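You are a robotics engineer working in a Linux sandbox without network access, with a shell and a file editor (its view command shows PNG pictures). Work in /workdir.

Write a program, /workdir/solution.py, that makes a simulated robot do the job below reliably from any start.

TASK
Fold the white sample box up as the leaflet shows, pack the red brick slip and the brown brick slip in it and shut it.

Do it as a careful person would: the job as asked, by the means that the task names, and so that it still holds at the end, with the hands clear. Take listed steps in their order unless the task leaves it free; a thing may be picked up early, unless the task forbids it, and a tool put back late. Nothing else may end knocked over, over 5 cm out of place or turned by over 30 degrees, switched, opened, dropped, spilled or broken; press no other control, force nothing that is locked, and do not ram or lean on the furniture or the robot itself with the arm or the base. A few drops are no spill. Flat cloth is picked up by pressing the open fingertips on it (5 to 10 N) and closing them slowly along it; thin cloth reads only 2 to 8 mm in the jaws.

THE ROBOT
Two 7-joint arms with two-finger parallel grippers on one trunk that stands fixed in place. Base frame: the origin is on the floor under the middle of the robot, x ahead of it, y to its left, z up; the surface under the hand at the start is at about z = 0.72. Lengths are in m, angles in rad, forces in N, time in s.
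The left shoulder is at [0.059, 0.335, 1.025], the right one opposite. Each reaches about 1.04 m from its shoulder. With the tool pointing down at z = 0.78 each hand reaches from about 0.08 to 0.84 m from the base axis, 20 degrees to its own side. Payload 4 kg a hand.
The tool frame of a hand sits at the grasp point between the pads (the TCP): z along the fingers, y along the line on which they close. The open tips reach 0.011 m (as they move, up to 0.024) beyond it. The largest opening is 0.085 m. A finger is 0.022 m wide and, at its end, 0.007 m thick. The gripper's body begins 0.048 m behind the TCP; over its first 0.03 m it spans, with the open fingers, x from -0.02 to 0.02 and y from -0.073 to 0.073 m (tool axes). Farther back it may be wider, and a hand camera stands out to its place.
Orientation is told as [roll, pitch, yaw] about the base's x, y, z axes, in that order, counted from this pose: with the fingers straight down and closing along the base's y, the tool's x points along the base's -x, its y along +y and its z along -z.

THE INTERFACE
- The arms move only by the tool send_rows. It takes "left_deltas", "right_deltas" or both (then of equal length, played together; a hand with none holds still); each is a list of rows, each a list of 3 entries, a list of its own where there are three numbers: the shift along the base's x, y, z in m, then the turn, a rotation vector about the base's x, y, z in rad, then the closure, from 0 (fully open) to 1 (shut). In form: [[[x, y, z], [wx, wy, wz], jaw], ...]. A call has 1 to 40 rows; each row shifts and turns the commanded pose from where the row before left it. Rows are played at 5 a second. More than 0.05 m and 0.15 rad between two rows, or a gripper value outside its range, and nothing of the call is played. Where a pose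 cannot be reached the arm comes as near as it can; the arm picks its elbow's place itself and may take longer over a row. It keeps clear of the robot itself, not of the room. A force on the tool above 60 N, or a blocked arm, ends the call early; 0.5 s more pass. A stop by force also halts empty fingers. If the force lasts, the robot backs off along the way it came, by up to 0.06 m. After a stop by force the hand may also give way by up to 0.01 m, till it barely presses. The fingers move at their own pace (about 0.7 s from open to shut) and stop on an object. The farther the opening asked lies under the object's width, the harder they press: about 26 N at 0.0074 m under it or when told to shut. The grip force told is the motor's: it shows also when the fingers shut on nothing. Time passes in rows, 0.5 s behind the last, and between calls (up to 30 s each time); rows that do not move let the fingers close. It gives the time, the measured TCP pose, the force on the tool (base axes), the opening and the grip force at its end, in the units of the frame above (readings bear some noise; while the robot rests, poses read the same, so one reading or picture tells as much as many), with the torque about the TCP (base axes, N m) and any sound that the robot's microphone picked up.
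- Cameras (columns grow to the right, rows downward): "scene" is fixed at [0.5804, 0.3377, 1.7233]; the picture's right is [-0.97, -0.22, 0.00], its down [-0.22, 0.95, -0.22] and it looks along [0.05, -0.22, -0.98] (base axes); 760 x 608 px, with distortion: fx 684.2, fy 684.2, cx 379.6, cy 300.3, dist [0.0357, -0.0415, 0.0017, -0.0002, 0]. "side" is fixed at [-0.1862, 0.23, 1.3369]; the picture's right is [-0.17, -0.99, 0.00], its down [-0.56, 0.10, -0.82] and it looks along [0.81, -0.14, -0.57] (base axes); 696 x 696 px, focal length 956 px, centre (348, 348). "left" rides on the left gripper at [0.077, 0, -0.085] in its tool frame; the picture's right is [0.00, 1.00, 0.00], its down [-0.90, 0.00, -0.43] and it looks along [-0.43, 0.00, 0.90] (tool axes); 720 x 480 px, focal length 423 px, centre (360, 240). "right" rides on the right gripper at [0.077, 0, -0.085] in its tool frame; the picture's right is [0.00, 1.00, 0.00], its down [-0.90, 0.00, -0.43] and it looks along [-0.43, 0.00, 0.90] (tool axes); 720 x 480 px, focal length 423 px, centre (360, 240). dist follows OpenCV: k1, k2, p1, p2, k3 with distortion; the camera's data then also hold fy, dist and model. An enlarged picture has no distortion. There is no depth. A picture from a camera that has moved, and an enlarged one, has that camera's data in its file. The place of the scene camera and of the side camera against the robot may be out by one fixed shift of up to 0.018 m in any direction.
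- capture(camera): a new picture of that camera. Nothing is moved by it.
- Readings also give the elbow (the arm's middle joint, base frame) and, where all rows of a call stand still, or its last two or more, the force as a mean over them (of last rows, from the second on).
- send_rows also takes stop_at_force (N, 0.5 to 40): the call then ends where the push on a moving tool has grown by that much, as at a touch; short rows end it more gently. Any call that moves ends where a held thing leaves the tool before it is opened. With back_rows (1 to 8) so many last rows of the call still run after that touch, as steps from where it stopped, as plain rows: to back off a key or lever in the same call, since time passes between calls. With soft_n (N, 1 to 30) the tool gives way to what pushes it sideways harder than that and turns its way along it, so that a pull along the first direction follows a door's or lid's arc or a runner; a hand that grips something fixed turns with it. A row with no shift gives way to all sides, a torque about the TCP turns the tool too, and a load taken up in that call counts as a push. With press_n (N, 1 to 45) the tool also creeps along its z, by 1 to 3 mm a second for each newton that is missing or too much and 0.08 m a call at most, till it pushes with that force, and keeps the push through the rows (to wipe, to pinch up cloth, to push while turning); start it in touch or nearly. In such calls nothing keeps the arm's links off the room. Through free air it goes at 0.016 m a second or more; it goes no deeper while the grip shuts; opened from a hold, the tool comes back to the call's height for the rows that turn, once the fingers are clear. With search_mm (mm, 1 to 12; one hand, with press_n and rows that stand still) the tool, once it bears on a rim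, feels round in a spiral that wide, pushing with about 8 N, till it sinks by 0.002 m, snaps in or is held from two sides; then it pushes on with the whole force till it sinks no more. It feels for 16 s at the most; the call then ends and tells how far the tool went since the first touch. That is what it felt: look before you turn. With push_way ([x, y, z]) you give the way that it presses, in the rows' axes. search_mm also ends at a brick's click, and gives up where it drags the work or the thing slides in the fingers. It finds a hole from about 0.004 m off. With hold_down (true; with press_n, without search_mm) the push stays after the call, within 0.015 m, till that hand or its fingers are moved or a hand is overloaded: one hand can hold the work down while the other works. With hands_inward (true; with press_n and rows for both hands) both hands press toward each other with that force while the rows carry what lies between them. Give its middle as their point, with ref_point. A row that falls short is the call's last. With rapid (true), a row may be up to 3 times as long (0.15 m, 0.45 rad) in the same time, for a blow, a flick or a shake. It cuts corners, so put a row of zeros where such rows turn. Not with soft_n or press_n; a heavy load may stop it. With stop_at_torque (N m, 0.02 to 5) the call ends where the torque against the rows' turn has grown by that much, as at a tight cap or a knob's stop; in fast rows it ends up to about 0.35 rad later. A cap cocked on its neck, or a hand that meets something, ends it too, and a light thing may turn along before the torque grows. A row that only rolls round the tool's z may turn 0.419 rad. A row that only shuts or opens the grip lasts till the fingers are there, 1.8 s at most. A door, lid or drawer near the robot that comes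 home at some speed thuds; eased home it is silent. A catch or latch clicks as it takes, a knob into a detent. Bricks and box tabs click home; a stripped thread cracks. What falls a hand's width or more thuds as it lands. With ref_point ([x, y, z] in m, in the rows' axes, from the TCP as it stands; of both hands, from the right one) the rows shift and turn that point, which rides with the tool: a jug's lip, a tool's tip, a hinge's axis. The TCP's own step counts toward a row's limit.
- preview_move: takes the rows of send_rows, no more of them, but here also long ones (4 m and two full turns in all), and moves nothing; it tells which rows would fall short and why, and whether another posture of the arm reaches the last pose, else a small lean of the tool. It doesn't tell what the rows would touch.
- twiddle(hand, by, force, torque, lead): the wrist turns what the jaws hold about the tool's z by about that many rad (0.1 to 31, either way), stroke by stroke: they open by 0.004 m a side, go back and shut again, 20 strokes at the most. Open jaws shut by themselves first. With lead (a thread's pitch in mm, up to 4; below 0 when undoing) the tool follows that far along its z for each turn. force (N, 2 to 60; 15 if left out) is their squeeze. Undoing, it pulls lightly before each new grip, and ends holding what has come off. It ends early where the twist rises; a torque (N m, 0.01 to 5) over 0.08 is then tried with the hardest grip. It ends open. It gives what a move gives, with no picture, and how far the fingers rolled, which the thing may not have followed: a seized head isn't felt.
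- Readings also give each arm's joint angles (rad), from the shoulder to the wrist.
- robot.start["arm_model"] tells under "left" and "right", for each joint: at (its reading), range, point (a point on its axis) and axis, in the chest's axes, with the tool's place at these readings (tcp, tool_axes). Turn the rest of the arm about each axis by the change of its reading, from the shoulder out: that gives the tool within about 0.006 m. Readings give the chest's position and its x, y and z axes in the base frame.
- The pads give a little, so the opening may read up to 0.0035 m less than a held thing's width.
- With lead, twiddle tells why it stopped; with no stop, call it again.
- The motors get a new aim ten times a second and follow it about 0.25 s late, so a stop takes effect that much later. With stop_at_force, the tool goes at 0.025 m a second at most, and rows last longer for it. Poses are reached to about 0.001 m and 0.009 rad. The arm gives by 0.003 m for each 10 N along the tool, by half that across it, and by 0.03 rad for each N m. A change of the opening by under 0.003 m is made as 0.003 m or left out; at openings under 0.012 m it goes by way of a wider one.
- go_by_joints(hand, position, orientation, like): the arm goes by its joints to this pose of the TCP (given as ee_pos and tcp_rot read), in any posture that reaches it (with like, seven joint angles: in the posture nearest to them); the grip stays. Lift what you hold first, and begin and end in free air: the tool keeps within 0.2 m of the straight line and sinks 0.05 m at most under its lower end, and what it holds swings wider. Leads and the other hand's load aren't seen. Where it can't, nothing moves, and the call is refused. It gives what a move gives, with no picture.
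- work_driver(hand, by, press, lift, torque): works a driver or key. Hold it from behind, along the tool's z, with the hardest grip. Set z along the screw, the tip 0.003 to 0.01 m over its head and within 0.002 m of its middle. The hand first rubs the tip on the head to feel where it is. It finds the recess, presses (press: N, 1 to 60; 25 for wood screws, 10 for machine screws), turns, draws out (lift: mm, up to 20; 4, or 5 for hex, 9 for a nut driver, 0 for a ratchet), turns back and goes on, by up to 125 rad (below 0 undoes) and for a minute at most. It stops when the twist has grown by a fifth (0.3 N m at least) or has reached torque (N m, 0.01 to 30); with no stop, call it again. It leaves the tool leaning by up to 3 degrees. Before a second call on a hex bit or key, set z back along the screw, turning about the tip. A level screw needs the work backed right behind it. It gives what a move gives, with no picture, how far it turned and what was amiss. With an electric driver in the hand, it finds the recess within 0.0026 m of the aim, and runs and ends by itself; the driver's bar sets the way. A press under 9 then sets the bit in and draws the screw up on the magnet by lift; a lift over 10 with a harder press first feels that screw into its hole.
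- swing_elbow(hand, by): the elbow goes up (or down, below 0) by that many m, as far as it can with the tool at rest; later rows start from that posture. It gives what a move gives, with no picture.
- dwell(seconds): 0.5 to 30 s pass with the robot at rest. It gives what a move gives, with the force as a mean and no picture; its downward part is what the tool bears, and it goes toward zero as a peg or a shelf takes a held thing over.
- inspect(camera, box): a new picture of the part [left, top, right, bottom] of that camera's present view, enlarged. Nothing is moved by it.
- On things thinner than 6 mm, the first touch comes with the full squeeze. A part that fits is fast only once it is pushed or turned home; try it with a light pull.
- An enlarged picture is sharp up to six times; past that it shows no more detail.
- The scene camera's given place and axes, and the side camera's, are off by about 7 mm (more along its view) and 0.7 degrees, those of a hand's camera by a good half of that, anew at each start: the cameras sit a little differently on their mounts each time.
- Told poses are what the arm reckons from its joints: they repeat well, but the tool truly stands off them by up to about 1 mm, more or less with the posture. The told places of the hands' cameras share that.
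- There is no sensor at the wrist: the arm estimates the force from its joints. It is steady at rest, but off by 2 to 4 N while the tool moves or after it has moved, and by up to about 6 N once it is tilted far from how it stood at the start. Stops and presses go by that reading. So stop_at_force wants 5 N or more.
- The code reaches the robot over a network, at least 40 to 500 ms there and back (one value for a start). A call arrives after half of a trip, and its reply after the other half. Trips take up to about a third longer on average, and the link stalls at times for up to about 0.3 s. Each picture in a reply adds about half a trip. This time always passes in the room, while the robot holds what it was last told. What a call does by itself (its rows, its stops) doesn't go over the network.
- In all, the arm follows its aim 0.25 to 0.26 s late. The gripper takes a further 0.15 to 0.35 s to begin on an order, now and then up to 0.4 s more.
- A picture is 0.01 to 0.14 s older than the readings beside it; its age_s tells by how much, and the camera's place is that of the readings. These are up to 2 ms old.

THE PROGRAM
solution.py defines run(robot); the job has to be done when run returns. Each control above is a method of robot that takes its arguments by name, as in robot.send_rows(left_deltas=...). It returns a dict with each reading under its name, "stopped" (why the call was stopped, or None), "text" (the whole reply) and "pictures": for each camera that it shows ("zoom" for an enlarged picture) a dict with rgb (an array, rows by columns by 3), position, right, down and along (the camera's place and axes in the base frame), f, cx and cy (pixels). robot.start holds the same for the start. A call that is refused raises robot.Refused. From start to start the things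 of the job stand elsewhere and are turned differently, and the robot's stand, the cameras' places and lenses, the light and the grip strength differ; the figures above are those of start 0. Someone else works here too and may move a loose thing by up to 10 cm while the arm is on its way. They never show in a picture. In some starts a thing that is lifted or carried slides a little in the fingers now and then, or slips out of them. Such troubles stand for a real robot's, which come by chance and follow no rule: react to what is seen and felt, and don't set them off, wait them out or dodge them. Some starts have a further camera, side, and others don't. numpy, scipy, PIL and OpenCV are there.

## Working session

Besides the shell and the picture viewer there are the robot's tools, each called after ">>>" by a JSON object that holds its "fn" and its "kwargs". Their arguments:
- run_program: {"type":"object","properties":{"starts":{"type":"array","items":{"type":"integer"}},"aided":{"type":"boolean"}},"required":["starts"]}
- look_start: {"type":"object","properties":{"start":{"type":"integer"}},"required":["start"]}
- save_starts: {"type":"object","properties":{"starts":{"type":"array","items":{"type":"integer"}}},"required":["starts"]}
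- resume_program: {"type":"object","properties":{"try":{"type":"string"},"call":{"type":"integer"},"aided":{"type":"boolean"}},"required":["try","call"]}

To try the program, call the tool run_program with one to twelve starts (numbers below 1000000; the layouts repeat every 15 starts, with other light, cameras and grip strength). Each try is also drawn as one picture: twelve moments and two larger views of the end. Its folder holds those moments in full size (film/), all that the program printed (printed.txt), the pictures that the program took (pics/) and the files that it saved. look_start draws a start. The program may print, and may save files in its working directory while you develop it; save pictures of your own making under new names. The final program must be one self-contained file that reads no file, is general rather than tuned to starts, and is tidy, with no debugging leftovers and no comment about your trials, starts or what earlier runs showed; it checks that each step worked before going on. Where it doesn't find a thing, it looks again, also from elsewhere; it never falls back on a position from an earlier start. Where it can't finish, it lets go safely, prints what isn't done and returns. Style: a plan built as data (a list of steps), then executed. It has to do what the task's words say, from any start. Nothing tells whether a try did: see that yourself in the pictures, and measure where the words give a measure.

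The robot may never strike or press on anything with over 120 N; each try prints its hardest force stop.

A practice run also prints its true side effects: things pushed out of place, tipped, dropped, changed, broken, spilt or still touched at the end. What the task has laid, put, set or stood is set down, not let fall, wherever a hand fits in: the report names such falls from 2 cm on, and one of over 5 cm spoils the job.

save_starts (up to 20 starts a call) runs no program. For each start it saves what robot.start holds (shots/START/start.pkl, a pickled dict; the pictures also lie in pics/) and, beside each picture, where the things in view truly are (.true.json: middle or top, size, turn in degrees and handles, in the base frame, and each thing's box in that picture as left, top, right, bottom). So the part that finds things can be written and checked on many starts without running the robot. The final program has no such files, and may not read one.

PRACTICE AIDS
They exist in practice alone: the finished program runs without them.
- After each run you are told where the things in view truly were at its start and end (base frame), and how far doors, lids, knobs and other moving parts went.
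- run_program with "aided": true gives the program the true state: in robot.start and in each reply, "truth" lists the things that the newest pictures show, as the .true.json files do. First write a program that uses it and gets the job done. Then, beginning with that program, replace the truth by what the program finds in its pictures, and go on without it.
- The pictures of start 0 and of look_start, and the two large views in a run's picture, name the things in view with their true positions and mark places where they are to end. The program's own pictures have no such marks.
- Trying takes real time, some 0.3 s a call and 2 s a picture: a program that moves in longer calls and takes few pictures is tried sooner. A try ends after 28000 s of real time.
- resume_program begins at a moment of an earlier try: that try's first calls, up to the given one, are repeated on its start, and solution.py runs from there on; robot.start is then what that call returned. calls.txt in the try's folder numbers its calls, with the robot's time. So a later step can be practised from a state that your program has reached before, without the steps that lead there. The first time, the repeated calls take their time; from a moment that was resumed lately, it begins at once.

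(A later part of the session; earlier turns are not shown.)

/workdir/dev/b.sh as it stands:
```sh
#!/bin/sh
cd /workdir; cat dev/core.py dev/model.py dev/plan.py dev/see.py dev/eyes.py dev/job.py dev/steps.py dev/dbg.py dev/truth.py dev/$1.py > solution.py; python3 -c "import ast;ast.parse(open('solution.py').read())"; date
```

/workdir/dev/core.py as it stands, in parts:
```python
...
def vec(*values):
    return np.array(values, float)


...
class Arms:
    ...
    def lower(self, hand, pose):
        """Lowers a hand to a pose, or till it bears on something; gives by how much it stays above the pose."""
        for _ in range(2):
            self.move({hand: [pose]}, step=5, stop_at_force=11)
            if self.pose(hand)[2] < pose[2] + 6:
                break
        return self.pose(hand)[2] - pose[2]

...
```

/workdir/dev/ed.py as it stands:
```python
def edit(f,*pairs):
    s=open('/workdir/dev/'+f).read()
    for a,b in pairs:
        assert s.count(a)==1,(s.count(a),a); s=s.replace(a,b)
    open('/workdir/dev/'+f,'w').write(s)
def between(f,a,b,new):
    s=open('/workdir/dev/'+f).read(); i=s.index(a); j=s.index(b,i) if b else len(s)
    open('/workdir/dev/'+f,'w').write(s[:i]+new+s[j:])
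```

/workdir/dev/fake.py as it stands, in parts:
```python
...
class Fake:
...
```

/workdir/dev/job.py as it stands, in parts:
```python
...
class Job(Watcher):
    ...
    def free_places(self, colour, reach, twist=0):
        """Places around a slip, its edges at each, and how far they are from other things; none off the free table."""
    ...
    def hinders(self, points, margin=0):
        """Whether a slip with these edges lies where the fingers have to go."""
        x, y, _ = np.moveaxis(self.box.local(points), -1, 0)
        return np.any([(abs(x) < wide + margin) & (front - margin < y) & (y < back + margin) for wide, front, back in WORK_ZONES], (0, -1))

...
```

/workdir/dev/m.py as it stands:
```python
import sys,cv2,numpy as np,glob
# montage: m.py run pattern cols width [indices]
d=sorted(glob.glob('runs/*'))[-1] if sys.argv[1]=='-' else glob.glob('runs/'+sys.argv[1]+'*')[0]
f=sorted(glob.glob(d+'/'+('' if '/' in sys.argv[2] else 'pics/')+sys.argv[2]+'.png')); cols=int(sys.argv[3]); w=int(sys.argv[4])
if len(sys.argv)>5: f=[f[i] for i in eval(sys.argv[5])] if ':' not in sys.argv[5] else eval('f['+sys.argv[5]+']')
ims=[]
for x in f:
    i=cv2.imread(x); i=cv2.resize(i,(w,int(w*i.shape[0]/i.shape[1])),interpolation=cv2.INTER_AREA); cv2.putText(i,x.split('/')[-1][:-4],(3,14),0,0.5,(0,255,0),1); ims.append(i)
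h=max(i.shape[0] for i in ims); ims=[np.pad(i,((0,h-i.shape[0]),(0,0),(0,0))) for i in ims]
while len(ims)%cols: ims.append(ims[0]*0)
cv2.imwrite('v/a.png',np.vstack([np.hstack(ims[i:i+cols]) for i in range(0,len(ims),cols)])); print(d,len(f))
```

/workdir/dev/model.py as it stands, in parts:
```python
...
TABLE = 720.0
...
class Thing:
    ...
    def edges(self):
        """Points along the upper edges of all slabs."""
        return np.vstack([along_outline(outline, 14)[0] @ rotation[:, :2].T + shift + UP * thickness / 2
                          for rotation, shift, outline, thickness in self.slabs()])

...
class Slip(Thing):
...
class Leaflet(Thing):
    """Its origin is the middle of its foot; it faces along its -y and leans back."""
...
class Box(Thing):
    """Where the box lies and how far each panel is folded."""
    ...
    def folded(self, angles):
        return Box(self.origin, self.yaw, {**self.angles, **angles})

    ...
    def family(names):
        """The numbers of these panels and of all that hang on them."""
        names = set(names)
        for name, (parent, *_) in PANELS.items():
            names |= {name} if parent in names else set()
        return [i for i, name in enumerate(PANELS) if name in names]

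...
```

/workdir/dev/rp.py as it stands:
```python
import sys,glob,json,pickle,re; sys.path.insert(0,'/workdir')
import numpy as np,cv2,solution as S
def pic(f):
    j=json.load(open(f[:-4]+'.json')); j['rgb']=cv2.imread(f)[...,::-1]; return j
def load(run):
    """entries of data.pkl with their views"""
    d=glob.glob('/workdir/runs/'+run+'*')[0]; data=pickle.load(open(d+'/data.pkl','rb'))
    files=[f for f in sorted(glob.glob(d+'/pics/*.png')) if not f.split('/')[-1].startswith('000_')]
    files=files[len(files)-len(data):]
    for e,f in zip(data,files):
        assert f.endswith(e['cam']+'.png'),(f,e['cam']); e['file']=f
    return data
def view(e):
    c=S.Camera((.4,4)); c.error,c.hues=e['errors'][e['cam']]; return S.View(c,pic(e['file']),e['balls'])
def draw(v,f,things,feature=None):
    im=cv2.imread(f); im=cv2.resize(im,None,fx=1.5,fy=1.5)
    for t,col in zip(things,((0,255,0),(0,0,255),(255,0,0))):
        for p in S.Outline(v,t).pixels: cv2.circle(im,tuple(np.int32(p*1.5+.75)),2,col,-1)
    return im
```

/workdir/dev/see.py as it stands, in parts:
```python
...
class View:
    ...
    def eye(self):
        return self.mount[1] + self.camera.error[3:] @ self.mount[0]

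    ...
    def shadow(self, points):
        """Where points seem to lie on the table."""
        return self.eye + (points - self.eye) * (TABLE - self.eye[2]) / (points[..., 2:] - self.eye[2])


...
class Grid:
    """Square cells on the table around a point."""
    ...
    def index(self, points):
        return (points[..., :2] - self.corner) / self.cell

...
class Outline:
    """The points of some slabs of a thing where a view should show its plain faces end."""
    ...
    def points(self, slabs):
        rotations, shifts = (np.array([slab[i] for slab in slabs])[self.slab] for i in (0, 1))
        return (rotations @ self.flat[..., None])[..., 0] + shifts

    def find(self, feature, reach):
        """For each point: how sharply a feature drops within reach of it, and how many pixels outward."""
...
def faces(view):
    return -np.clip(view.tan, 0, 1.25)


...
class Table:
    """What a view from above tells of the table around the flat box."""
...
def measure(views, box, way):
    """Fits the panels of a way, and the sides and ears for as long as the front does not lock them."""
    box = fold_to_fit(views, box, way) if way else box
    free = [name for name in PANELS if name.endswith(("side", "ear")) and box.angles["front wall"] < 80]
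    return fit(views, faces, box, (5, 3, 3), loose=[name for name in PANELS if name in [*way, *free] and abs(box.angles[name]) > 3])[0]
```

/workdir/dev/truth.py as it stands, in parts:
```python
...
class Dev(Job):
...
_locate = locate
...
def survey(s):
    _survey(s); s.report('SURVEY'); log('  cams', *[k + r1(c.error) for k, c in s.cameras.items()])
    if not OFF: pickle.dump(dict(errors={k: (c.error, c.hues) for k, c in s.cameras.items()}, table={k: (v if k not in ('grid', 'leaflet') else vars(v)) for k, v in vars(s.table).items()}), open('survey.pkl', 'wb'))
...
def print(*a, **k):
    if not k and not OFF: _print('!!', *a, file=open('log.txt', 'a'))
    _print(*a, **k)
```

View /workdir/v/a.png

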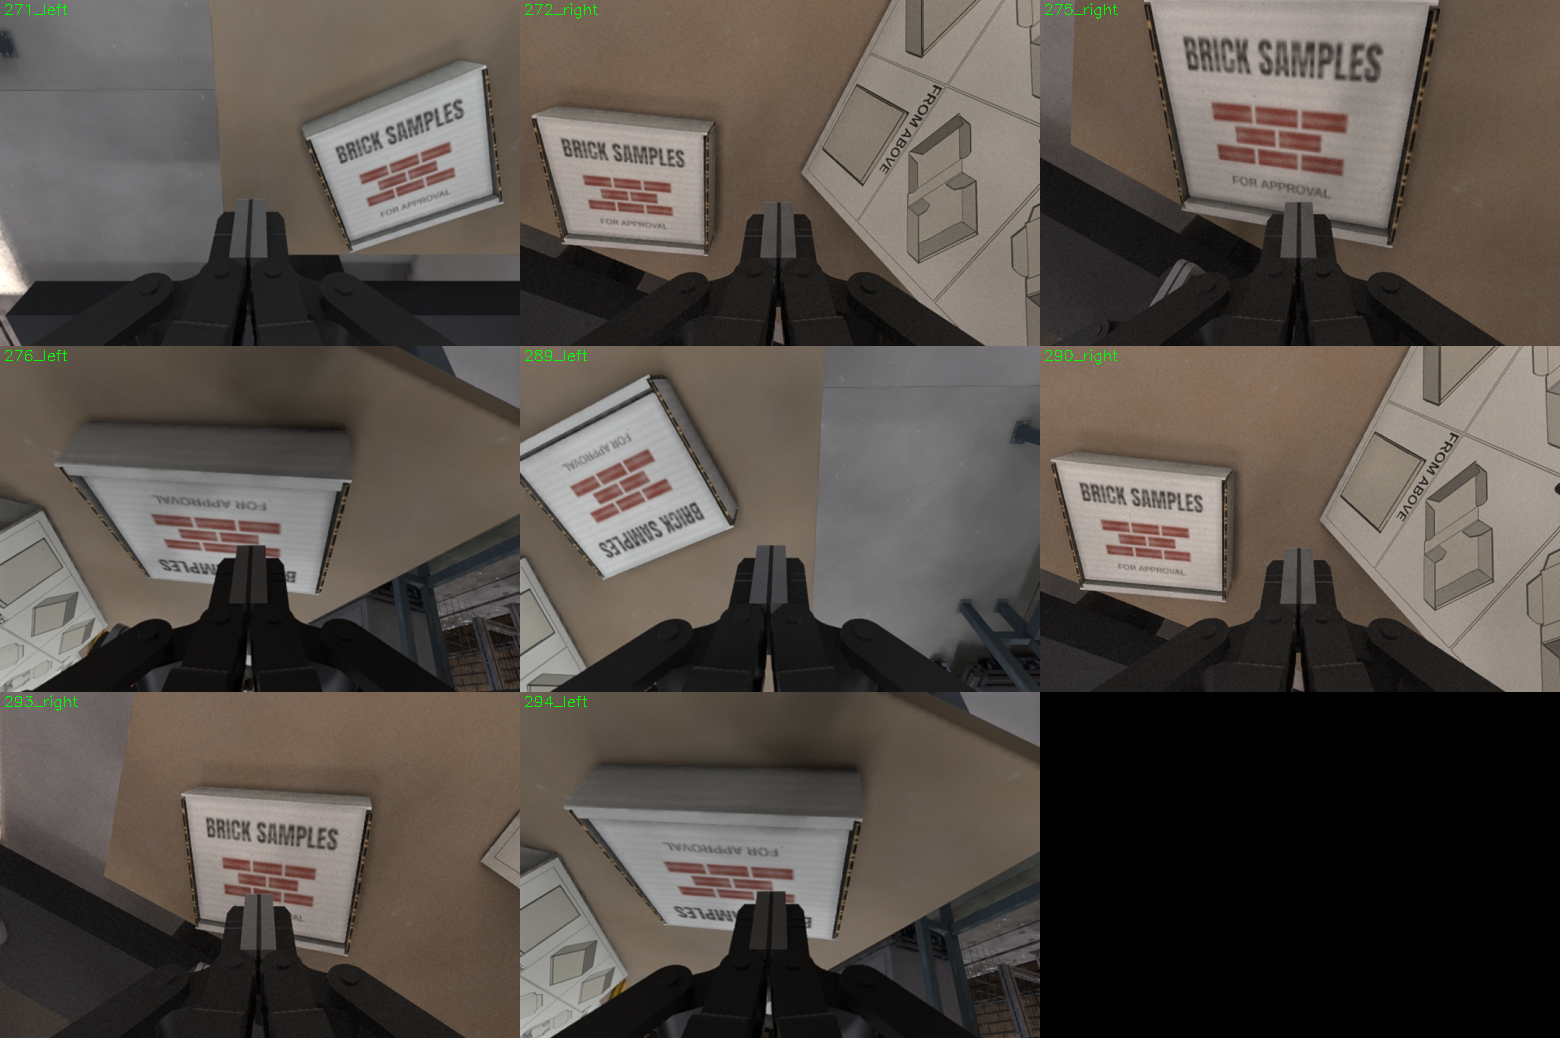

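```bash
cd /workdir; cat > /tmp/r1.py <<'E'
import sys,time,resource; sys.path.insert(0,'/workdir/dev')
from rp import *
S.OFF=True
d=load('066_start241')
for e in d[-8:]: print(e['call'],e['cam'],e['by'],e['file'][-14:],{k:round(v) for k,v in e['belief'][2].items() if k in('lid','back wall','lid flap')})
vs=[view(e) for e in d[-2:]]
b=S.Box(*d[-1]['belief']); t=time.time()
r=S._locate(vs,b,{}); print(r[1:],r[0].origin,time.time()-t,resource.getrusage(0).ru_maxrss/1e3)
E
OMP_NUM_THREADS=1 timeout 300 python3 /tmp/r1.py; free -m; ls -la runs/066_start241/
```

```text
               total        used        free      shared  buff/cache   available
Mem:            3984         233        3856          13          38        3751
Swap:              0           0           0
total 7444
drwxr-xr-x  4 agent agent    4096 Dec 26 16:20 .
drwxr-xr-x 93 agent agent    4096 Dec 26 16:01 ..
-rw-r--r--  1 agent agent    5256 Jan  1  1970 calls.txt
-rw-r--r--  1 agent agent  251892 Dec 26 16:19 data.pkl
drwxr-xr-x  2 agent agent    4096 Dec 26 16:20 film
-rw-r--r--  1 agent agent 1223969 Jan  1  1970 film.png
-rw-r--r--  1 agent agent   37230 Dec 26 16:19 joints.txt
-rw-r--r--  1 agent agent   20023 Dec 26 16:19 log.txt
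drwxr-xr-x  2 agent agent    4096 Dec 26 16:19 pics
-rw-r--r--  1 agent agent       0 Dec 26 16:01 printed.txt
-rw-r--r--  1 agent agent   97326 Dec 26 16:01 solution.py
-rw-r--r--  1 agent agent 5950761 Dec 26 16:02 survey.pklbash:  9192 Killed                     OMP_NUM_THREADS=1 timeout 300 python3 /tmp/r1.py
```

```bash
cd /workdir/dev; cat > /tmp/e.py <<'E'
import sys; sys.path.insert(0,'/workdir/dev')
from ed import *
edit('see.py',('''        """Where points seem to lie on the table."""
        return self.eye + (points - self.eye) * (TABLE - self.eye[2]) / (points[..., 2:] - self.eye[2])''',
'''        """Where points seem to lie on the table; those nearly as high as the camera are taken to be lower."""
        height = self.eye[2] - TABLE
        return self.eye + (points - self.eye) * height / np.maximum(self.eye[2] - points[..., 2:], height / 2.5)'''))
E
python3 /tmp/e.py; cd ..; dev/b.sh e2; cat > /tmp/r2.py <<'E'
import sys,time,resource; sys.path.insert(0,'/workdir/dev')
resource.setrlimit(resource.RLIMIT_AS,(3e9.__int__(),)*2)
from rp import *
S.OFF=True
d=load('066_start241')
vs=[view(e) for e in d[-2:]]
b=S.Box(*d[-1]['belief']); t=time.time()
r=S._locate(vs,b,{}); print(r[1:],r[0].origin,time.time()-t,resource.getrusage(0).ru_maxrss/1e3)
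ims=[]
for i in (-8,-4):
    vs=[view(e) for e in d[i:i+2]]; b=S.Box(*d[i]['belief']); b,_,_=S._locate(vs,b,S.LID_WAY)
    which=b.family(S.LID_WAY); F=[S.faces(v) for v in vs]
    for bw,l in ((15,0),(50,20),(90,20),(90,40),(90,50),(92,60),(92,70),(92,80),(90,90),(92,92)):
        bb=b.folded({'back wall':bw,'lid':l}); dr=np.concatenate([S.Outline(v,bb,which).find(f,3)[0] for v,f in zip(vs,F)])
        print(bw,l,len(dr),(dr>.3).sum(),round((np.minimum(dr,.7)-.2).sum(),1))
    m=S.measure(vs,b,S.LID_WAY); print(m.angles['back wall'],m.angles['lid'])
    for v,e in zip(vs,d[i:i+2]):
        t=np.nan_to_num(v.tan,nan=-1); im=np.uint8(np.clip(t*120+60,0,255)); im=cv2.cvtColor(im,cv2.COLOR_GRAY2BGR)
        for th,col in ((m,(0,0,255)),(b.folded({'back wall':90,'lid':90}),(0,255,0))):
            for p in S.Outline(v,th,which).pixels: cv2.circle(im,tuple(np.int32(p)),2,col,-1)
        ims.append(im)
cv2.imwrite('/workdir/v/a.png',np.vstack([np.hstack(ims[:2]),np.hstack(ims[2:])]))
E
OMP_NUM_THREADS=1 timeout 500 python3 /tmp/r2.py
```

```text
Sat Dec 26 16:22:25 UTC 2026
(np.int64(85), np.int64(121)) [393.0976954  -39.32812665 720.        ] 1.7736892700195312 160.664
15 0 88 0 -15.3
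50 20 98 1 -15.8
90 20 112 32 -2.1
90 40 118 30 -4.0
90 50 116 29 -3.9
92 60 116 34 -4.2
92 70 126 36 -4.7
92 80 136 48 1.4
90 90 83 42 9.2
92 92 65 37 7.0
103.80574530361085 60.30734479026978
15 0 66 0 -11.2
50 20 84 1 -13.5
90 20 117 24 -5.6
90 40 137 49 5.8
90 50 125 47 6.7
92 60 88 23 -4.7
92 70 121 27 -7.5
92 80 124 49 5.9
90 90 66 29 6.7
92 92 59 28 3.9
88.61058125222507 23.13003399242033
```

View /workdir/v/a.png

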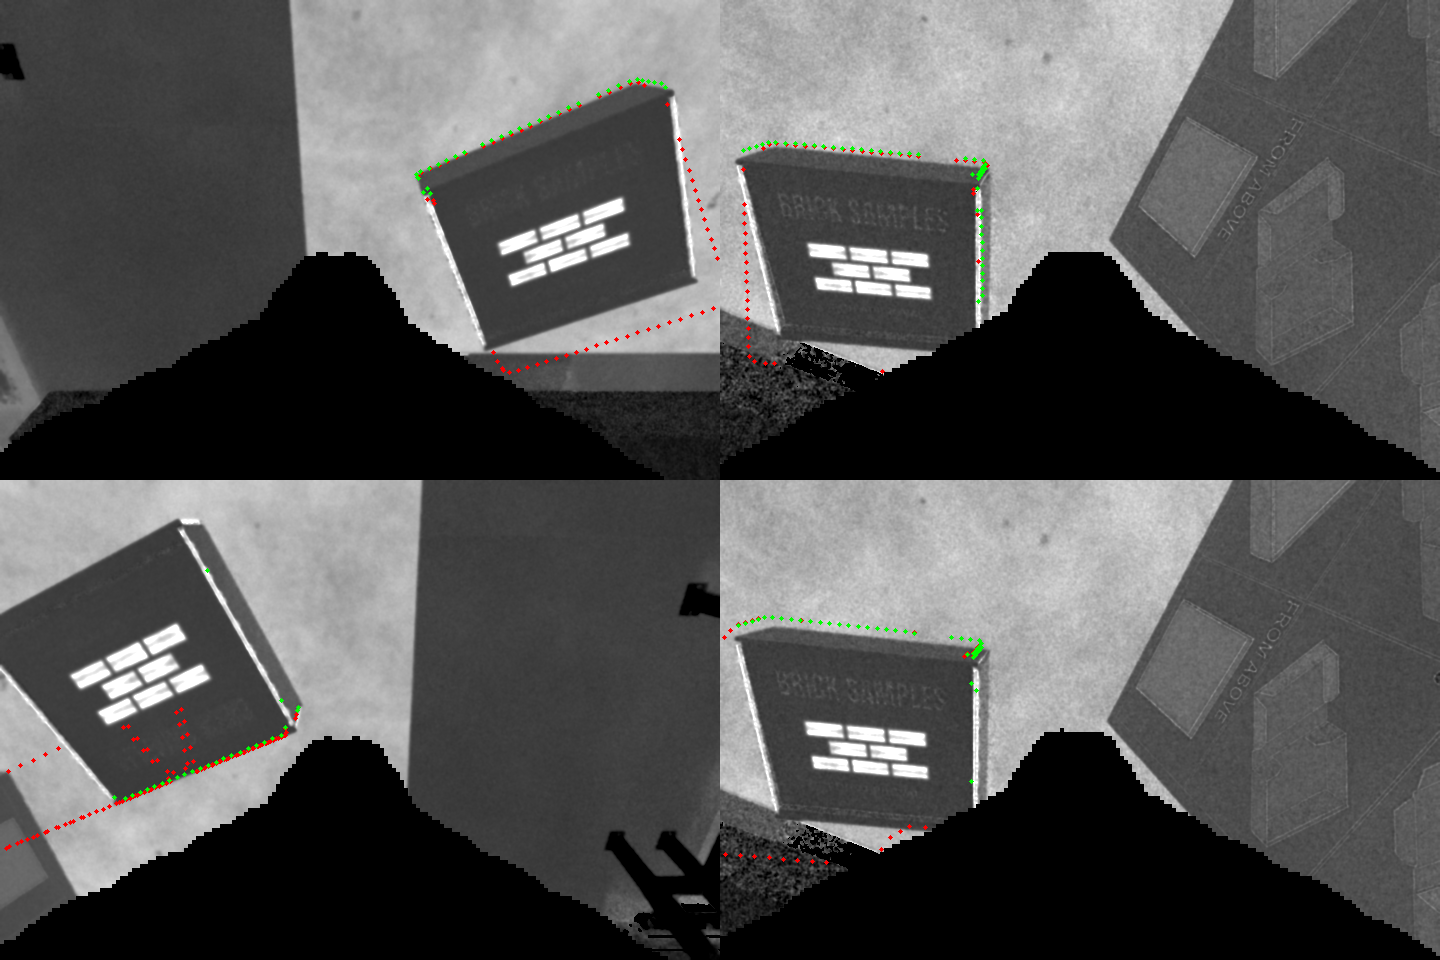

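```bash
cd /workdir; n=$(grep -n "pack the red" runs/066_start238/log.txt | head -1 | cut -d: -f1); sed -n "$((n-2)),$((n+42))p" runs/066_start238/log.txt | cut -c1-200; python3 - <<'E'
import pickle
d=pickle.load(open('/workdir/runs/066_start238/data.pkl','rb'))
last=None
for e in d:
    s=e['slips']['red']
    k=(tuple(round(1000*v) for v in s['centre']),) if s else None
    if k!=last: print(e['call'],e['cam'],e['by'][:2],s and {k:v for k,v in s.items() if k not in('name','box')})
    last=k
E
```

```text
 ~ locate look good 167 bad 37 shift 2.1
LOOK t=254 box[589,51,-98] err[0.8,1.0] 0.1 rs=89-1 ls=89-1 rfe=90+0 lfe=90+0 fw=89+1 wt=87-63 iw=92+9 red[-4,-228] e19 brown[208,-161] e5
== pack the red slip (call 120)
  choose grasp left [364,85,724,0,0,30] [599,79,723,0,0,-8]
 #121 t=259 travel:937 l[-4,-227,93] F[1,1,-1] w66 r[349,-51,290] F[0,0,-1] w0 room 74 
 #123 t=264 travel:937 l[-509,-183,300] F[2,1,-0] w0 r[352,-52,290] F[-1,-1,-1] w0 room 53 
 #125 t=266 travel:937 l[-510,-181,300] F[1,0,-2] w0 r[351,-51,290] F[-1,0,-1] w0 room 73 
 #127 t=268 travel:937 l[-510,-182,300] F[1,1,-1] w0 r[350,-52,290] F[-1,1,-0] w0 room 74 
 #129 t=272 travel:937 l[-115,-47,310] F[1,2,-1] w0 r[143,-10,310] F[-1,-2,1] w0 room 74 
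  choose grasp left [362,74,724,0,0,48] [599,79,723,0,0,-8]
 #132 t=276 travel:937 l[7,-228,94] F[2,1,-0] w66 r[351,-52,290] F[-1,1,-0] w0 room 89 
 #134 t=281 travel:937 l[-510,-182,300] F[1,1,0] w0 r[351,-52,289] F[0,-1,0] w0 room 52 
  [135] left hand out of reach, approached as far as the arm can: row 1
 #137 t=284 travel:937 l[-509,-181,300] F[1,1,0] w0 r[350,-53,290] F[-1,0,-0] w0 room 88 
 #139 t=285 travel:937 l[-511,-182,299] F[0,0,0] w0 r[350,-51,290] F[0,-1,0] w0 room 88 
 #141 t=289 travel:937 l[-114,-47,310] F[1,0,-0] w0 r[143,-10,311] F[-1,0,-1] w0 room 89 
  choose grasp left [360,73,724,0,0,48] [599,79,723,0,0,-8]
 #144 t=292 travel:937 l[8,-230,93] F[1,0,-0] w66 r[350,-52,290] F[-3,0,-2] w0 room 89 
 #146 t=297 travel:937 l[-509,-182,299] F[2,1,-0] w0 r[350,-52,290] F[-1,0,-0] w0 room 52 
  [147] left hand out of reach, approached as far as the arm can: row 1
 #149 t=300 travel:937 l[-509,-182,300] F[0,0,1] w0 r[351,-52,290] F[-1,0,0] w0 room 88 
 #151 t=301 travel:937 l[-510,-182,301] F[1,1,-1] w0 r[350,-51,290] F[-2,1,-1] w0 room 88 
 #153 t=305 travel:937 l[-114,-47,309] F[2,1,0] w0 r[143,-11,310] F[0,1,-1] w0 room 90 
  choose grasp left [362,73,724,0,0,48] [599,79,723,0,0,-8]
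 #156 t=308 travel:937 l[7,-228,94] F[1,1,0] w66 r[351,-52,290] F[0,-1,2] w0 room 89 
 #158 t=313 travel:937 l[-509,-183,300] F[2,1,0] w0 r[351,-52,290] F[1,0,-1] w0 room 52 
  [159] left hand out of reach, approached as far as the arm can: row 1
 #161 t=316 travel:937 l[-510,-182,300] F[1,0,0] w0 r[351,-52,290] F[-1,-1,-1] w0 room 88 
 #163 t=318 travel:937 l[-509,-182,301] F[0,1,-0] w0 r[351,-52,290] F[0,0,-1] w0 room 89 
 #165 t=322 travel:937 l[-116,-46,309] F[1,0,-1] w0 r[143,-10,309] F[-1,2,0] w0 room 88 
  choose grasp left [362,73,724,0,0,48] [599,79,723,0,0,-8]
 #168 t=325 travel:937 l[8,-229,93] F[1,1,-1] w66 r[351,-52,291] F[-1,0,-1] w0 room 89 
!! pack the red slip: the jaws could not get hold of the red slip
 #170 t=327 let_go:1651 l[8,-229,94] F[2,0,-0] w78 r[351,-52,291] F[-1,0,-1] w0  
 #171 t=329 let_go:1652 l[9,-229,110] F[2,0,-2] w78 r[351,-52,291] F[-1,0,-1] w0  
 #172 t=331 travel:937 l[-116,-61,210] F[2,-1,-0] w0 r[131,-27,210] F[-3,0,1] w0 room 89 
 ~ locate look good 350 bad 54 shift 0.5
LOOK t=331 box[589,51,-98] err[0.6,0.6] 0.3 wt=87-63 iw=92+9 brown[208,-163] e4
== pack the red slip (call 174)
 #175 t=335 travel:937 l[-510,-179,300] F[1,1,-2] w0 r[350,-53,290] F[-2,1,0] w0 room 89 
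 #177 t=337 travel:937 l[-510,-179,300] F[1,1,-2] w0 r[351,-52,290] F[-2,1,-1] w0 room 89 
 #179 t=339 travel:937 l[-511,-180,300] F[2,1,-1] w0 r[350,-53,289] F[-1,0,-1] w0 room 88 
 #181 t=343 travel:937 l[-115,-46,311] F[1,0,-1] w0 r[143,-11,310] F[-1,0,-2] w0 room 89 
  choose grasp right [360,74,724,0,0,48] [598,79,723,0,0,-8]
 #184 t=347 travel:937 l[-509,-178,300] F[2,1,-1] w0 r[8,-229,94] F[0,0,0] w66 room 89 
4 scene ['wide_views', 'survey'] {'centre': [0.362, 0.084, 0.73], 'size': [0.092, 0.05, 0.02], 'yaw': -149.0, 'tilt': 0, 'foot_top_z': [0.72, 0.74]}
102 left ['overlook', 'look'] {'centre': [0.37, 0.067, 0.745], 'size': [0.092, 0.05, 0.02], 'yaw': -139.0, 'tilt': 90, 'foot_top_z': [0.72, 0.77]}
```

```bash
cd /workdir; n=$(grep -n "crease the front" runs/066_start238/log.txt | head -1 | cut -d: -f1); sed -n "$((n-3)),$((n+32))p" runs/066_start238/log.txt | cut -c1-200; python3 - <<'E'
import sys; sys.path.insert(0,'/workdir/dev')
from rp import *
d=load('066_start238')
for e in d:
    if 80<e['call']<130: print(e['call'],e['file'][-14:],e['by'][:2],e['slips']['red']['centre'])
E
```

```text
 #85 t=184 travel:937 l[-156,59,210] F[1,1,-0] w0 r[99,32,211] F[-3,0,0] w0 room 81 
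 ~ locate look good 333 bad 35 shift 0.9
LOOK t=184 box[586,51,-97] err[0.4,0.8] 0.1 lbe=83+0 red[-7,-225] e3 brown[205,-161] e5
== crease the front (call 87)
  share left [0,-167,1] [-1,3,-7] hold [0,58,7] [0,-22,-90] room 35
 #88 t=190 travel:937 l[0,-174,94] F[1,1,-0] w0 r[0,57,101] F[-1,0,0] w0 room 61 
 ~ locate has_moved good 131 bad 14 shift 0.4
 #91 t=191 approach:1077 l[-1,-174,15] F[1,-2,8] w0 r[-1,58,19] F[-2,-2,1] w0  
 #92 t=193 take_hold:1120 l[0,-175,1] F[-2,-1,14] w0 r[0,58,6] F[-4,5,30] w0  
 #93 t=195 raise_front:1275 l[0,-169,1] F[-2,-22,10] w0 r[0,58,6] F[-4,6,30] w0  
 #94 t=197 raise_front:1283 l[1,-163,19] F[1,-20,4] w0 r[0,59,6] F[-4,7,29] w0  wt=14 iw=14
 #95 t=199 raise_front:1284 l[1,-170,1] F[1,0,11] w0 r[0,59,6] F[-3,7,30] w0  wt=0 iw=0
 #96 t=205 raise_front:1286 l[1,-121,29] F[2,-1,-0] w0 r[0,60,6] F[-3,8,30] w0  wt=5 iw=106
 #97 t=209 raise_front:1295 l[1,-131,1] F[-1,-19,8] w0 r[0,60,6] F[-3,8,29] w0  wt=0 iw=90
 #98 t=211 raise_front:1296 l[1,-118,32] F[1,-16,9] w0 r[1,60,6] F[-3,8,29] w0  fw=41 wt=6 Y=49
 #99 t=213 raise_front:1297 l[0,-146,58] F[2,1,-0] w0 r[1,60,6] F[-2,8,30] w0  fw=17 wt=3 iw=78
 #100 t=214 release:1127 l[-1,-147,57] F[2,1,-0] w0 r[1,57,17] F[-1,-1,-1] w0  
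 #101 t=218 travel:937 l[-124,-81,211] F[2,1,-0] w0 r[109,68,211] F[-1,-1,0] w0 room 71 
 ~ locate look good 246 bad 26 shift 0.8
LOOK t=218 box[587,49,-97] err[0.1,1.8] -0.4 fw=16-4 wt=3+3 iw=78-1 red[-7,-227] e19 brown[205,-162] e5
== roll the front over the ears and lock it (call 103)
  share right [30,-70,18] [-2,-12,-97] hold [-60,-72,48] [3,21,53] room 39
  share right [30,-70,18] [-2,-12,-97] hold [0,45,5] [6,10,0] room 38
 #104 t=222 travel:937 l[1,44,96] F[2,1,-1] w0 r[30,-114,136] F[-2,0,-0] w58 room 43 
 ~ locate has_moved good 273 bad 81 shift 1.0
 #107 t=223 approach:1077 l[0,45,18] F[1,0,0] w0 r[30,-114,58] F[-3,0,0] w58  
 #108 t=225 take_hold:1120 l[0,45,3] F[3,1,33] w0 r[30,-114,59] F[-4,-1,0] w58  
 #109 t=229 roll_front:1330 l[0,45,3] F[2,1,34] w0 r[29,-55,56] F[-3,-5,-2] w59  rs=81 ls=81 rfe=89 lfe=89 fw=88
 #110 t=233 roll_front:1333 l[0,45,3] F[3,2,34] w0 r[29,-63,48] F[-4,-5,1] w33  rfe=95 lfe=95 fw=91
 #111 t=237 roll_front:1334 l[0,45,3] F[3,2,33] w0 r[33,-63,21] F[1,-3,13] w28  rs=83 ls=83 rfe=91 lfe=91 wt=20 iw=120
 #112 t=240 roll_front:1338 l[0,45,3] F[2,2,34] w0 r[33,-68,20] F[4,2,4] w19  wt=30 iw=126
 #113 t=241 release:1127 l[0,45,15] F[1,1,-1] w0 r[30,-69,20] F[0,1,5] w17  rs=86 ls=86 wt=33 Y=51
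 #114 t=245 travel:937 l[-60,-74,58] F[2,0,-1] w0 r[30,-71,20] F[-1,0,6] w12 room 25 wt=48 iw=124 X=589
 #115 t=247 roll_front:1344 l[-60,-72,48] F[4,-2,38] w0 r[30,-71,19] F[-1,0,5] w9  wt=60 iw=120
  [116] heard: click, click
 #116 t=249 roll_front:1349 l[-60,-72,45] F[4,0,31] w0 r[29,-71,16] F[0,-2,32] w10  rs=89 ls=89 wt=87 iw=94
86 s/110_left.png ['overlook', 'look'] [0.362, 0.084, 0.73]
87 /111_right.png ['overlook', 'look'] [0.362, 0.084, 0.73]
89 s/113_left.png ['has_moved', 'approach'] [0.362, 0.084, 0.73]
90 /114_right.png ['has_moved', 'approach'] [0.362, 0.084, 0.73]
102 s/128_left.png ['overlook', 'look'] [0.37, 0.067, 0.745]
103 /129_right.png ['overlook', 'look'] [0.37, 0.067, 0.745]
105 /132_right.png ['has_moved', 'approach'] [0.37, 0.067, 0.745]
106 s/133_left.png ['has_moved', 'approach'] [0.37, 0.067, 0.745]
119 s/148_left.png ['overlook', 'look'] [0.37, 0.067, 0.745]
120 /149_right.png ['overlook', 'look'] [0.37, 0.067, 0.745]
122 s/151_left.png ['grasp', 'carry'] [0.37, 0.067, 0.745]
124 /153_scene.png ['wide_views', '<genexpr>'] [0.37, 0.067, 0.745]
126 s/155_side.png ['wide_views', '<genexpr>'] [0.37, 0.067, 0.745]
128 /157_scene.png ['wide_views', '<genexpr>'] [0.37, 0.067, 0.745]
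```

```bash
cd /workdir; python3 dev/m.py 066_start238 "1[1235]*" 3 520 "[0,1,2,3,4,5,8,9,10]"; ls runs/066_start238/pics | grep "^1[1235].*png" | tr '\n' ' '; grep -n "slip" runs/066_start238/printed.txt | head -3
```

```text
runs/066_start238 9
110_left.png 111_right.png 113_left.png 114_right.png 128_left.png 129_right.png 132_right.png 133_left.png 151_left.png 153_scene.png 155_side.png 157_scene.png 159_left.png 1:pack the red slip: the jaws could not get hold of the red slip
2:pack the red slip: the jaws could not get hold of the red slip
3:pack the red slip: the jaws could not get hold of the red slip
```

View /workdir/v/a.png

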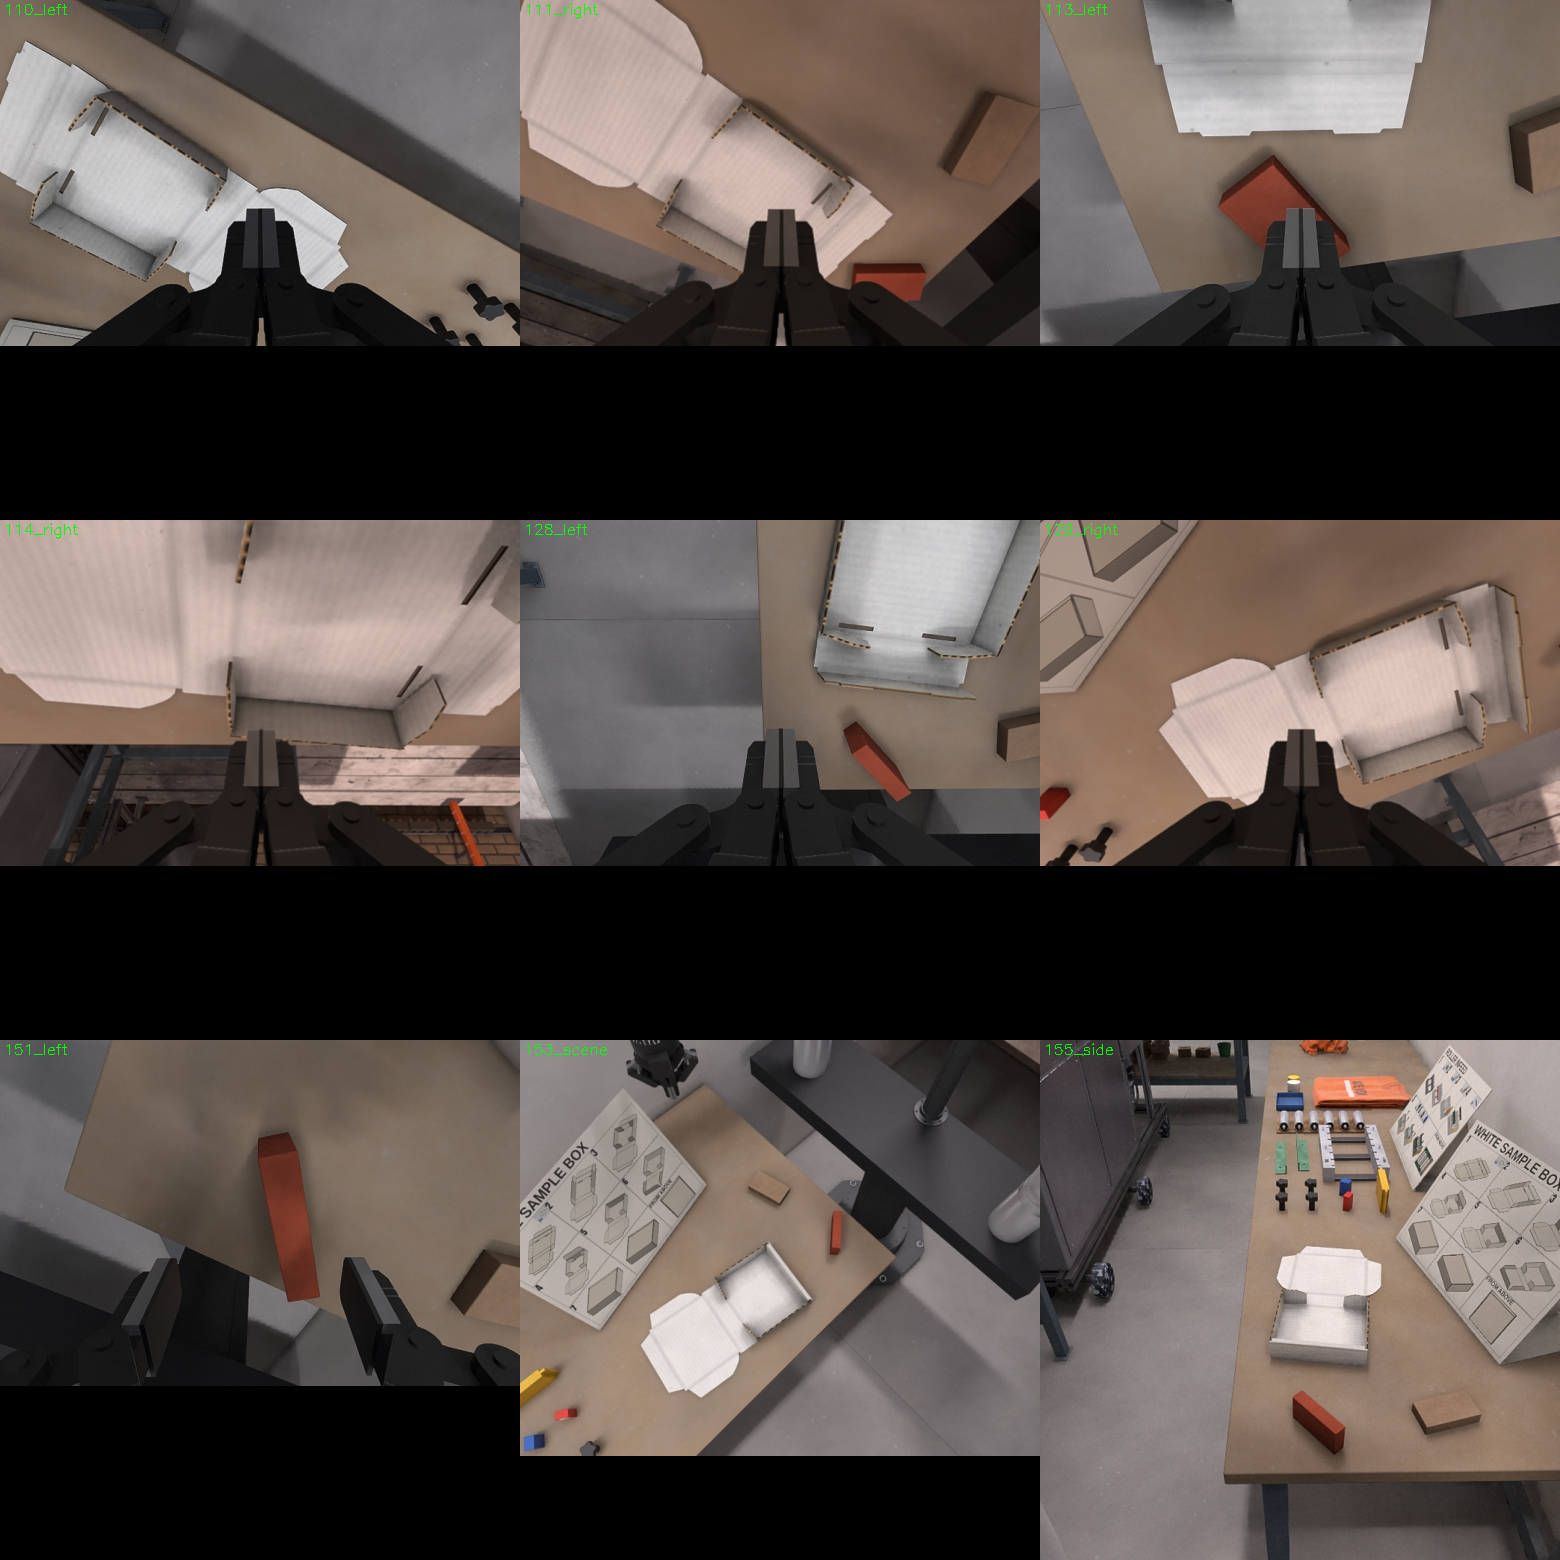

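```bash
cd /workdir; cat dev/off.py dev/fake.py; grep -c "choose grasp" runs/06[46]_start*/log.txt; grep -B3 "== crease the front" runs/066_start238/log.txt | head; head -8 runs/066_start238/log.txt | cut -c1-200
```

```text
import sys,time; sys.path.insert(0,'dev'); sys.path.insert(0,'.'); from fake import Fake
import solution as S, numpy as np
S.OFF=True; V=len(sys.argv)>2
out=[]
S.log=lambda *a:out.append(' '.join(map(str,a)))
class Off(S.Dev):
    def pushing(s,h,p,f): return p
    def view(s,n): return None
    def unwind(s): pass
    def spot_slip(s,*a): return True
    def carry(s,c,g,o):
        S.Job.carry(s,c,g,o); s.slips[c]=g
    def report(s,t): pass
    def share(s,work,spots,shapes,*a,**k):
        try: return S.Dev.share(s,work,spots,shapes,*a,**k)
        except S.Failed:
            import pickle; pickle.dump((s.box,s.table,dict(s.arms.aim),work,spots,shapes,k),open('v/share_%d.pkl'%n,'wb')); raise
    def travel(s,*a,**k):
        try: S.Job.travel(s,*a,**k)
        except S.Failed:
            out.append('  travel failed %.0f %s %s'%(s.room,{h:S.r0(np.r_[s.box.local(p[:3]),p[3:]]) for h,p in s.arms.aim.items()},{h:S.r0(np.r_[s.box.local(p[:3]),p[3:]]) for h,p in a[0].items()})); raise
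        if s.room<10:
            g={**s.arms.aim}; b={h:S.posture(h,g[h]) for h in S.HANDS}
            out.append('  travel room %.0f %s; at end: between %.0f things %s ease %s'%(s.room,sys._getframe(1).f_code.co_name,S.room_between(b['left'][0],b['right'][0]),S.r0([s.room_from_things(b[h][0]) for h in S.HANDS]),S.r0([b[h][1] for h in S.HANDS])))
S.fit=lambda v,f,b,*a,**k:(b,100,0); S.locate=lambda v,b,w:(b,100,0); S.measure=lambda v,b,w:b
def width(s,h):
    f=sys._getframe(1).f_code.co_name
    return 50 if f in('carry','grasp') else 9 if f in('draw_near','roll_front') else 1000*s.reply[h+'_width']
S.Arms.width=width; S.Arms.raise_elbows=lambda s,h:setattr(OBJ[0],'room',sys._getframe(1).f_locals.get('room',99)); OBJ=[0]
def survey(s):
    v=S.View(s.cameras['scene'],s.robot.start['pictures']['scene'],s.arms.balls('scene')); S.guess_hues(v); t=s.true_box()
    _,r=S.find_box(v,t,50,range(-6,7,3)); S.learn_hues(v,r); v.camera.error[3:]+=v.mount[0]@(t.origin-r.origin)
    s.box,s.table=t,S.Table(v,t); next(s.wide_views()); rim=t.edges(); s.overlook(rim,235); s.overlook(rim,190,True); s.overlook(rim,60)
    import glob,pickle
    for f in sorted(glob.glob('runs/*_start*/survey.pkl'))[::-1]:
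        if int(f.split('start')[1].split('/')[0])%15==n%15 and int(f[5:8])>=59:
            T=pickle.load(open(f,'rb'))['table']; s.table.inside,s.table.clear=T['inside'],T['clear']; s.table.leaflet=S.Leaflet(T['leaflet']['origin'],T['leaflet']['yaw']); break
    for c in('red','brown'):
        b=s.robot.T.get(c+' brick slip',dict(centre=(.47,-.2),yaw=80)); s.slips[c]=S.Slip((1000*b['centre'][0],1000*b['centre'][1],720),b['yaw'])
    out.append('  leaf %s %.0f left %.0f'%(S.r0(t.local(s.table.leaflet.origin)[:2]),S.wrap(s.table.leaflet.yaw-t.yaw+90),s.table.read(s.table.inside,t.at(-100,0)[None])[0]+100))
S.Job.survey=survey; S.TRIES=1
S.print=lambda *a:out.append('!! '+' '.join(map(str,a)))
for n in eval(sys.argv[1]):
    t=time.time(); f=Fake(n); out.clear(); J=OBJ[0]=Off(f); left=S.execute(J,[])
    for st in S.PLAN:
        if S.execute_steps(J,[st]):
            out.append('!! not done '+st[0])
            J.box.angles.update({k:85 for k in st[3]})
    print(n,'cpu %.0f robot %.0f'%(time.time()-t,f.r['time_s']),'end',S.r0([*J.box.at(0,182)[:2],J.box.yaw]))
    for l in out:
        if V or l.startswith(('!!','  leaf','  travel','  choose make','  choose XX')): print(l)
# offline stand-in for the robot: kinematics only, for trying the planner
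import pickle, json, glob, numpy as np
from scipy.spatial.transform import Rotation
class Fake:
    hold=0
    class Refused(Exception): pass
    def __init__(s,n):
        s.start=pickle.load(open('/workdir/shots/%d/start.pkl'%n,'rb')); T=[]
        for f in glob.glob('/workdir/shots/%d/pics/*.true.json'%n): t=json.load(open(f)); T+=t if isinstance(t,list) else t['things']
        s.start['truth']=T; s.r={k:v for k,v in s.start.items() if k!='pictures'}; s.r['stopped']=None; s.r['text']='click, click'
    def capture(s,**k): return s.start
    def send_rows(s,**k):
        s.r=dict(s.r)
        for h in('left','right'):
            for d,w,j in k.get(h+'_deltas',[]):
                s.r[h+'_width']=max(0.085*(1-j),s.hold); assert np.linalg.norm(d)<=0.05 and np.linalg.norm(w)<=0.15,(d,w)
                s.r[h+'_ee_pos']=(np.array(s.r[h+'_ee_pos'])+d).tolist()
                s.r[h+'_tcp_rot']=(Rotation.from_rotvec(w)*Rotation.from_euler('xyz',s.r[h+'_tcp_rot'])).as_euler('xyz').tolist()
        s.r['time_s']+=0.8+0.2*max(len(k.get(h+'_deltas',[])) for h in('left','right'))
        return s.r
runs/064_start103/log.txt:0
runs/064_start18/log.txt:0
runs/064_start35/log.txt:0
runs/064_start52/log.txt:0
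runs/064_start69/log.txt:0
runs/064_start86/log.txt:0
runs/066_start120/log.txt:2
runs/066_start139/log.txt:3
runs/066_start156/log.txt:3
runs/066_start175/log.txt:2
runs/066_start192/log.txt:3
runs/066_start209/log.txt:3
runs/066_start213/log.txt:4
runs/066_start238/log.txt:20
runs/066_start241/log.txt:2
runs/066_start264/log.txt:6
 #85 t=184 travel:937 l[-156,59,210] F[1,1,-0] w0 r[99,32,211] F[-3,0,0] w0 room 81 
 ~ locate look good 333 bad 35 shift 0.9
LOOK t=184 box[586,51,-97] err[0.4,0.8] 0.1 lbe=83+0 red[-7,-225] e3 brown[205,-161] e5
== crease the front (call 87)
== find the things (call 0)
  [1] left hand out of reach, approached as far as the arm can: row 1
  [2] right hand out of reach, approached as far as the arm can: row 1
 #5 t=11 travel:937 l[-106,-142,236] F[0,-2,-0] w0 r[142,-111,235] F[-3,-1,-3] w0 room 88 X=587 Y=51 A=-97
 #8 t=19 travel:937 l[-129,37,189] F[1,1,0] w0 r[128,9,191] F[-2,-1,-1] w0 room 47 
  [9] right hand out of reach, approached as far as the arm can: row 1
 #12 t=22 travel:937 l[-101,-171,60] F[1,0,1] w0 r[142,-111,60] F[-1,0,-0] w0 room 115 
  [13] right hand out of reach, approached as far as the arm can: row 1
```

```bash
cd /workdir; cat > /tmp/r3.py <<'E'
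import sys,time,pickle; sys.path.insert(0,'/workdir/dev')
from rp import *
from fake import Fake
S.OFF=True
J=S.Dev(Fake(13)); d=load('066_start238'); e=[x for x in d if x['call']==89][0]
sv=pickle.load(open('/workdir/runs/066_start238/survey.pkl','rb'))['table']
T=J.table=S.Table.__new__(S.Table); T.grid=S.Grid(S.vec(600,50),600,3); T.inside,T.clear=sv['inside'],sv['clear']; T.leaflet=S.Leaflet(sv['leaflet']['origin'],sv['leaflet']['yaw'])
J.box=S.Box(*e['belief'])
for c in S.SLIPS: J.slips[c]=S.Slip((*(1000*np.array(e['slips'][c]['centre'][:2])),720),e['slips'][c]['yaw'])
print(J.hinders(J.slips['red'].edges()))
for tw in range(-90,90,15):
    p,ed,room=J.free_places('red',300,tw); print(tw,len(p),(room>36).sum(),((room>36)&~J.hinders(ed,30)).sum(),((room>25)&~J.hinders(ed,15)).sum())
im=np.dstack([np.uint8(np.clip(T.inside,0,1)*120),np.uint8(np.clip(T.clear,0,45)*2*(T.inside>0)),np.uint8(sv['other']*255)]); im=cv2.resize(im,None,fx=3,fy=3,interpolation=0)
for t in [J.box,*J.slips.values()]:
    for p in T.grid.index(t.edges()): cv2.circle(im,tuple(np.int32(p*3)),1,(255,255,255),-1)
cv2.imwrite('/workdir/v/a.png',im[::-1][200:1100,150:1150])
E
OMP_NUM_THREADS=1 python3 /tmp/r3.py
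```

```text
True
-90 437 65 0 0
-75 437 65 0 0
-60 439 69 0 2
-45 463 83 0 3
-30 471 96 0 5
-15 480 94 0 4
0 457 75 0 1
15 451 68 0 0
30 444 69 0 0
45 465 85 0 3
60 463 85 0 4
75 465 83 0 5
```

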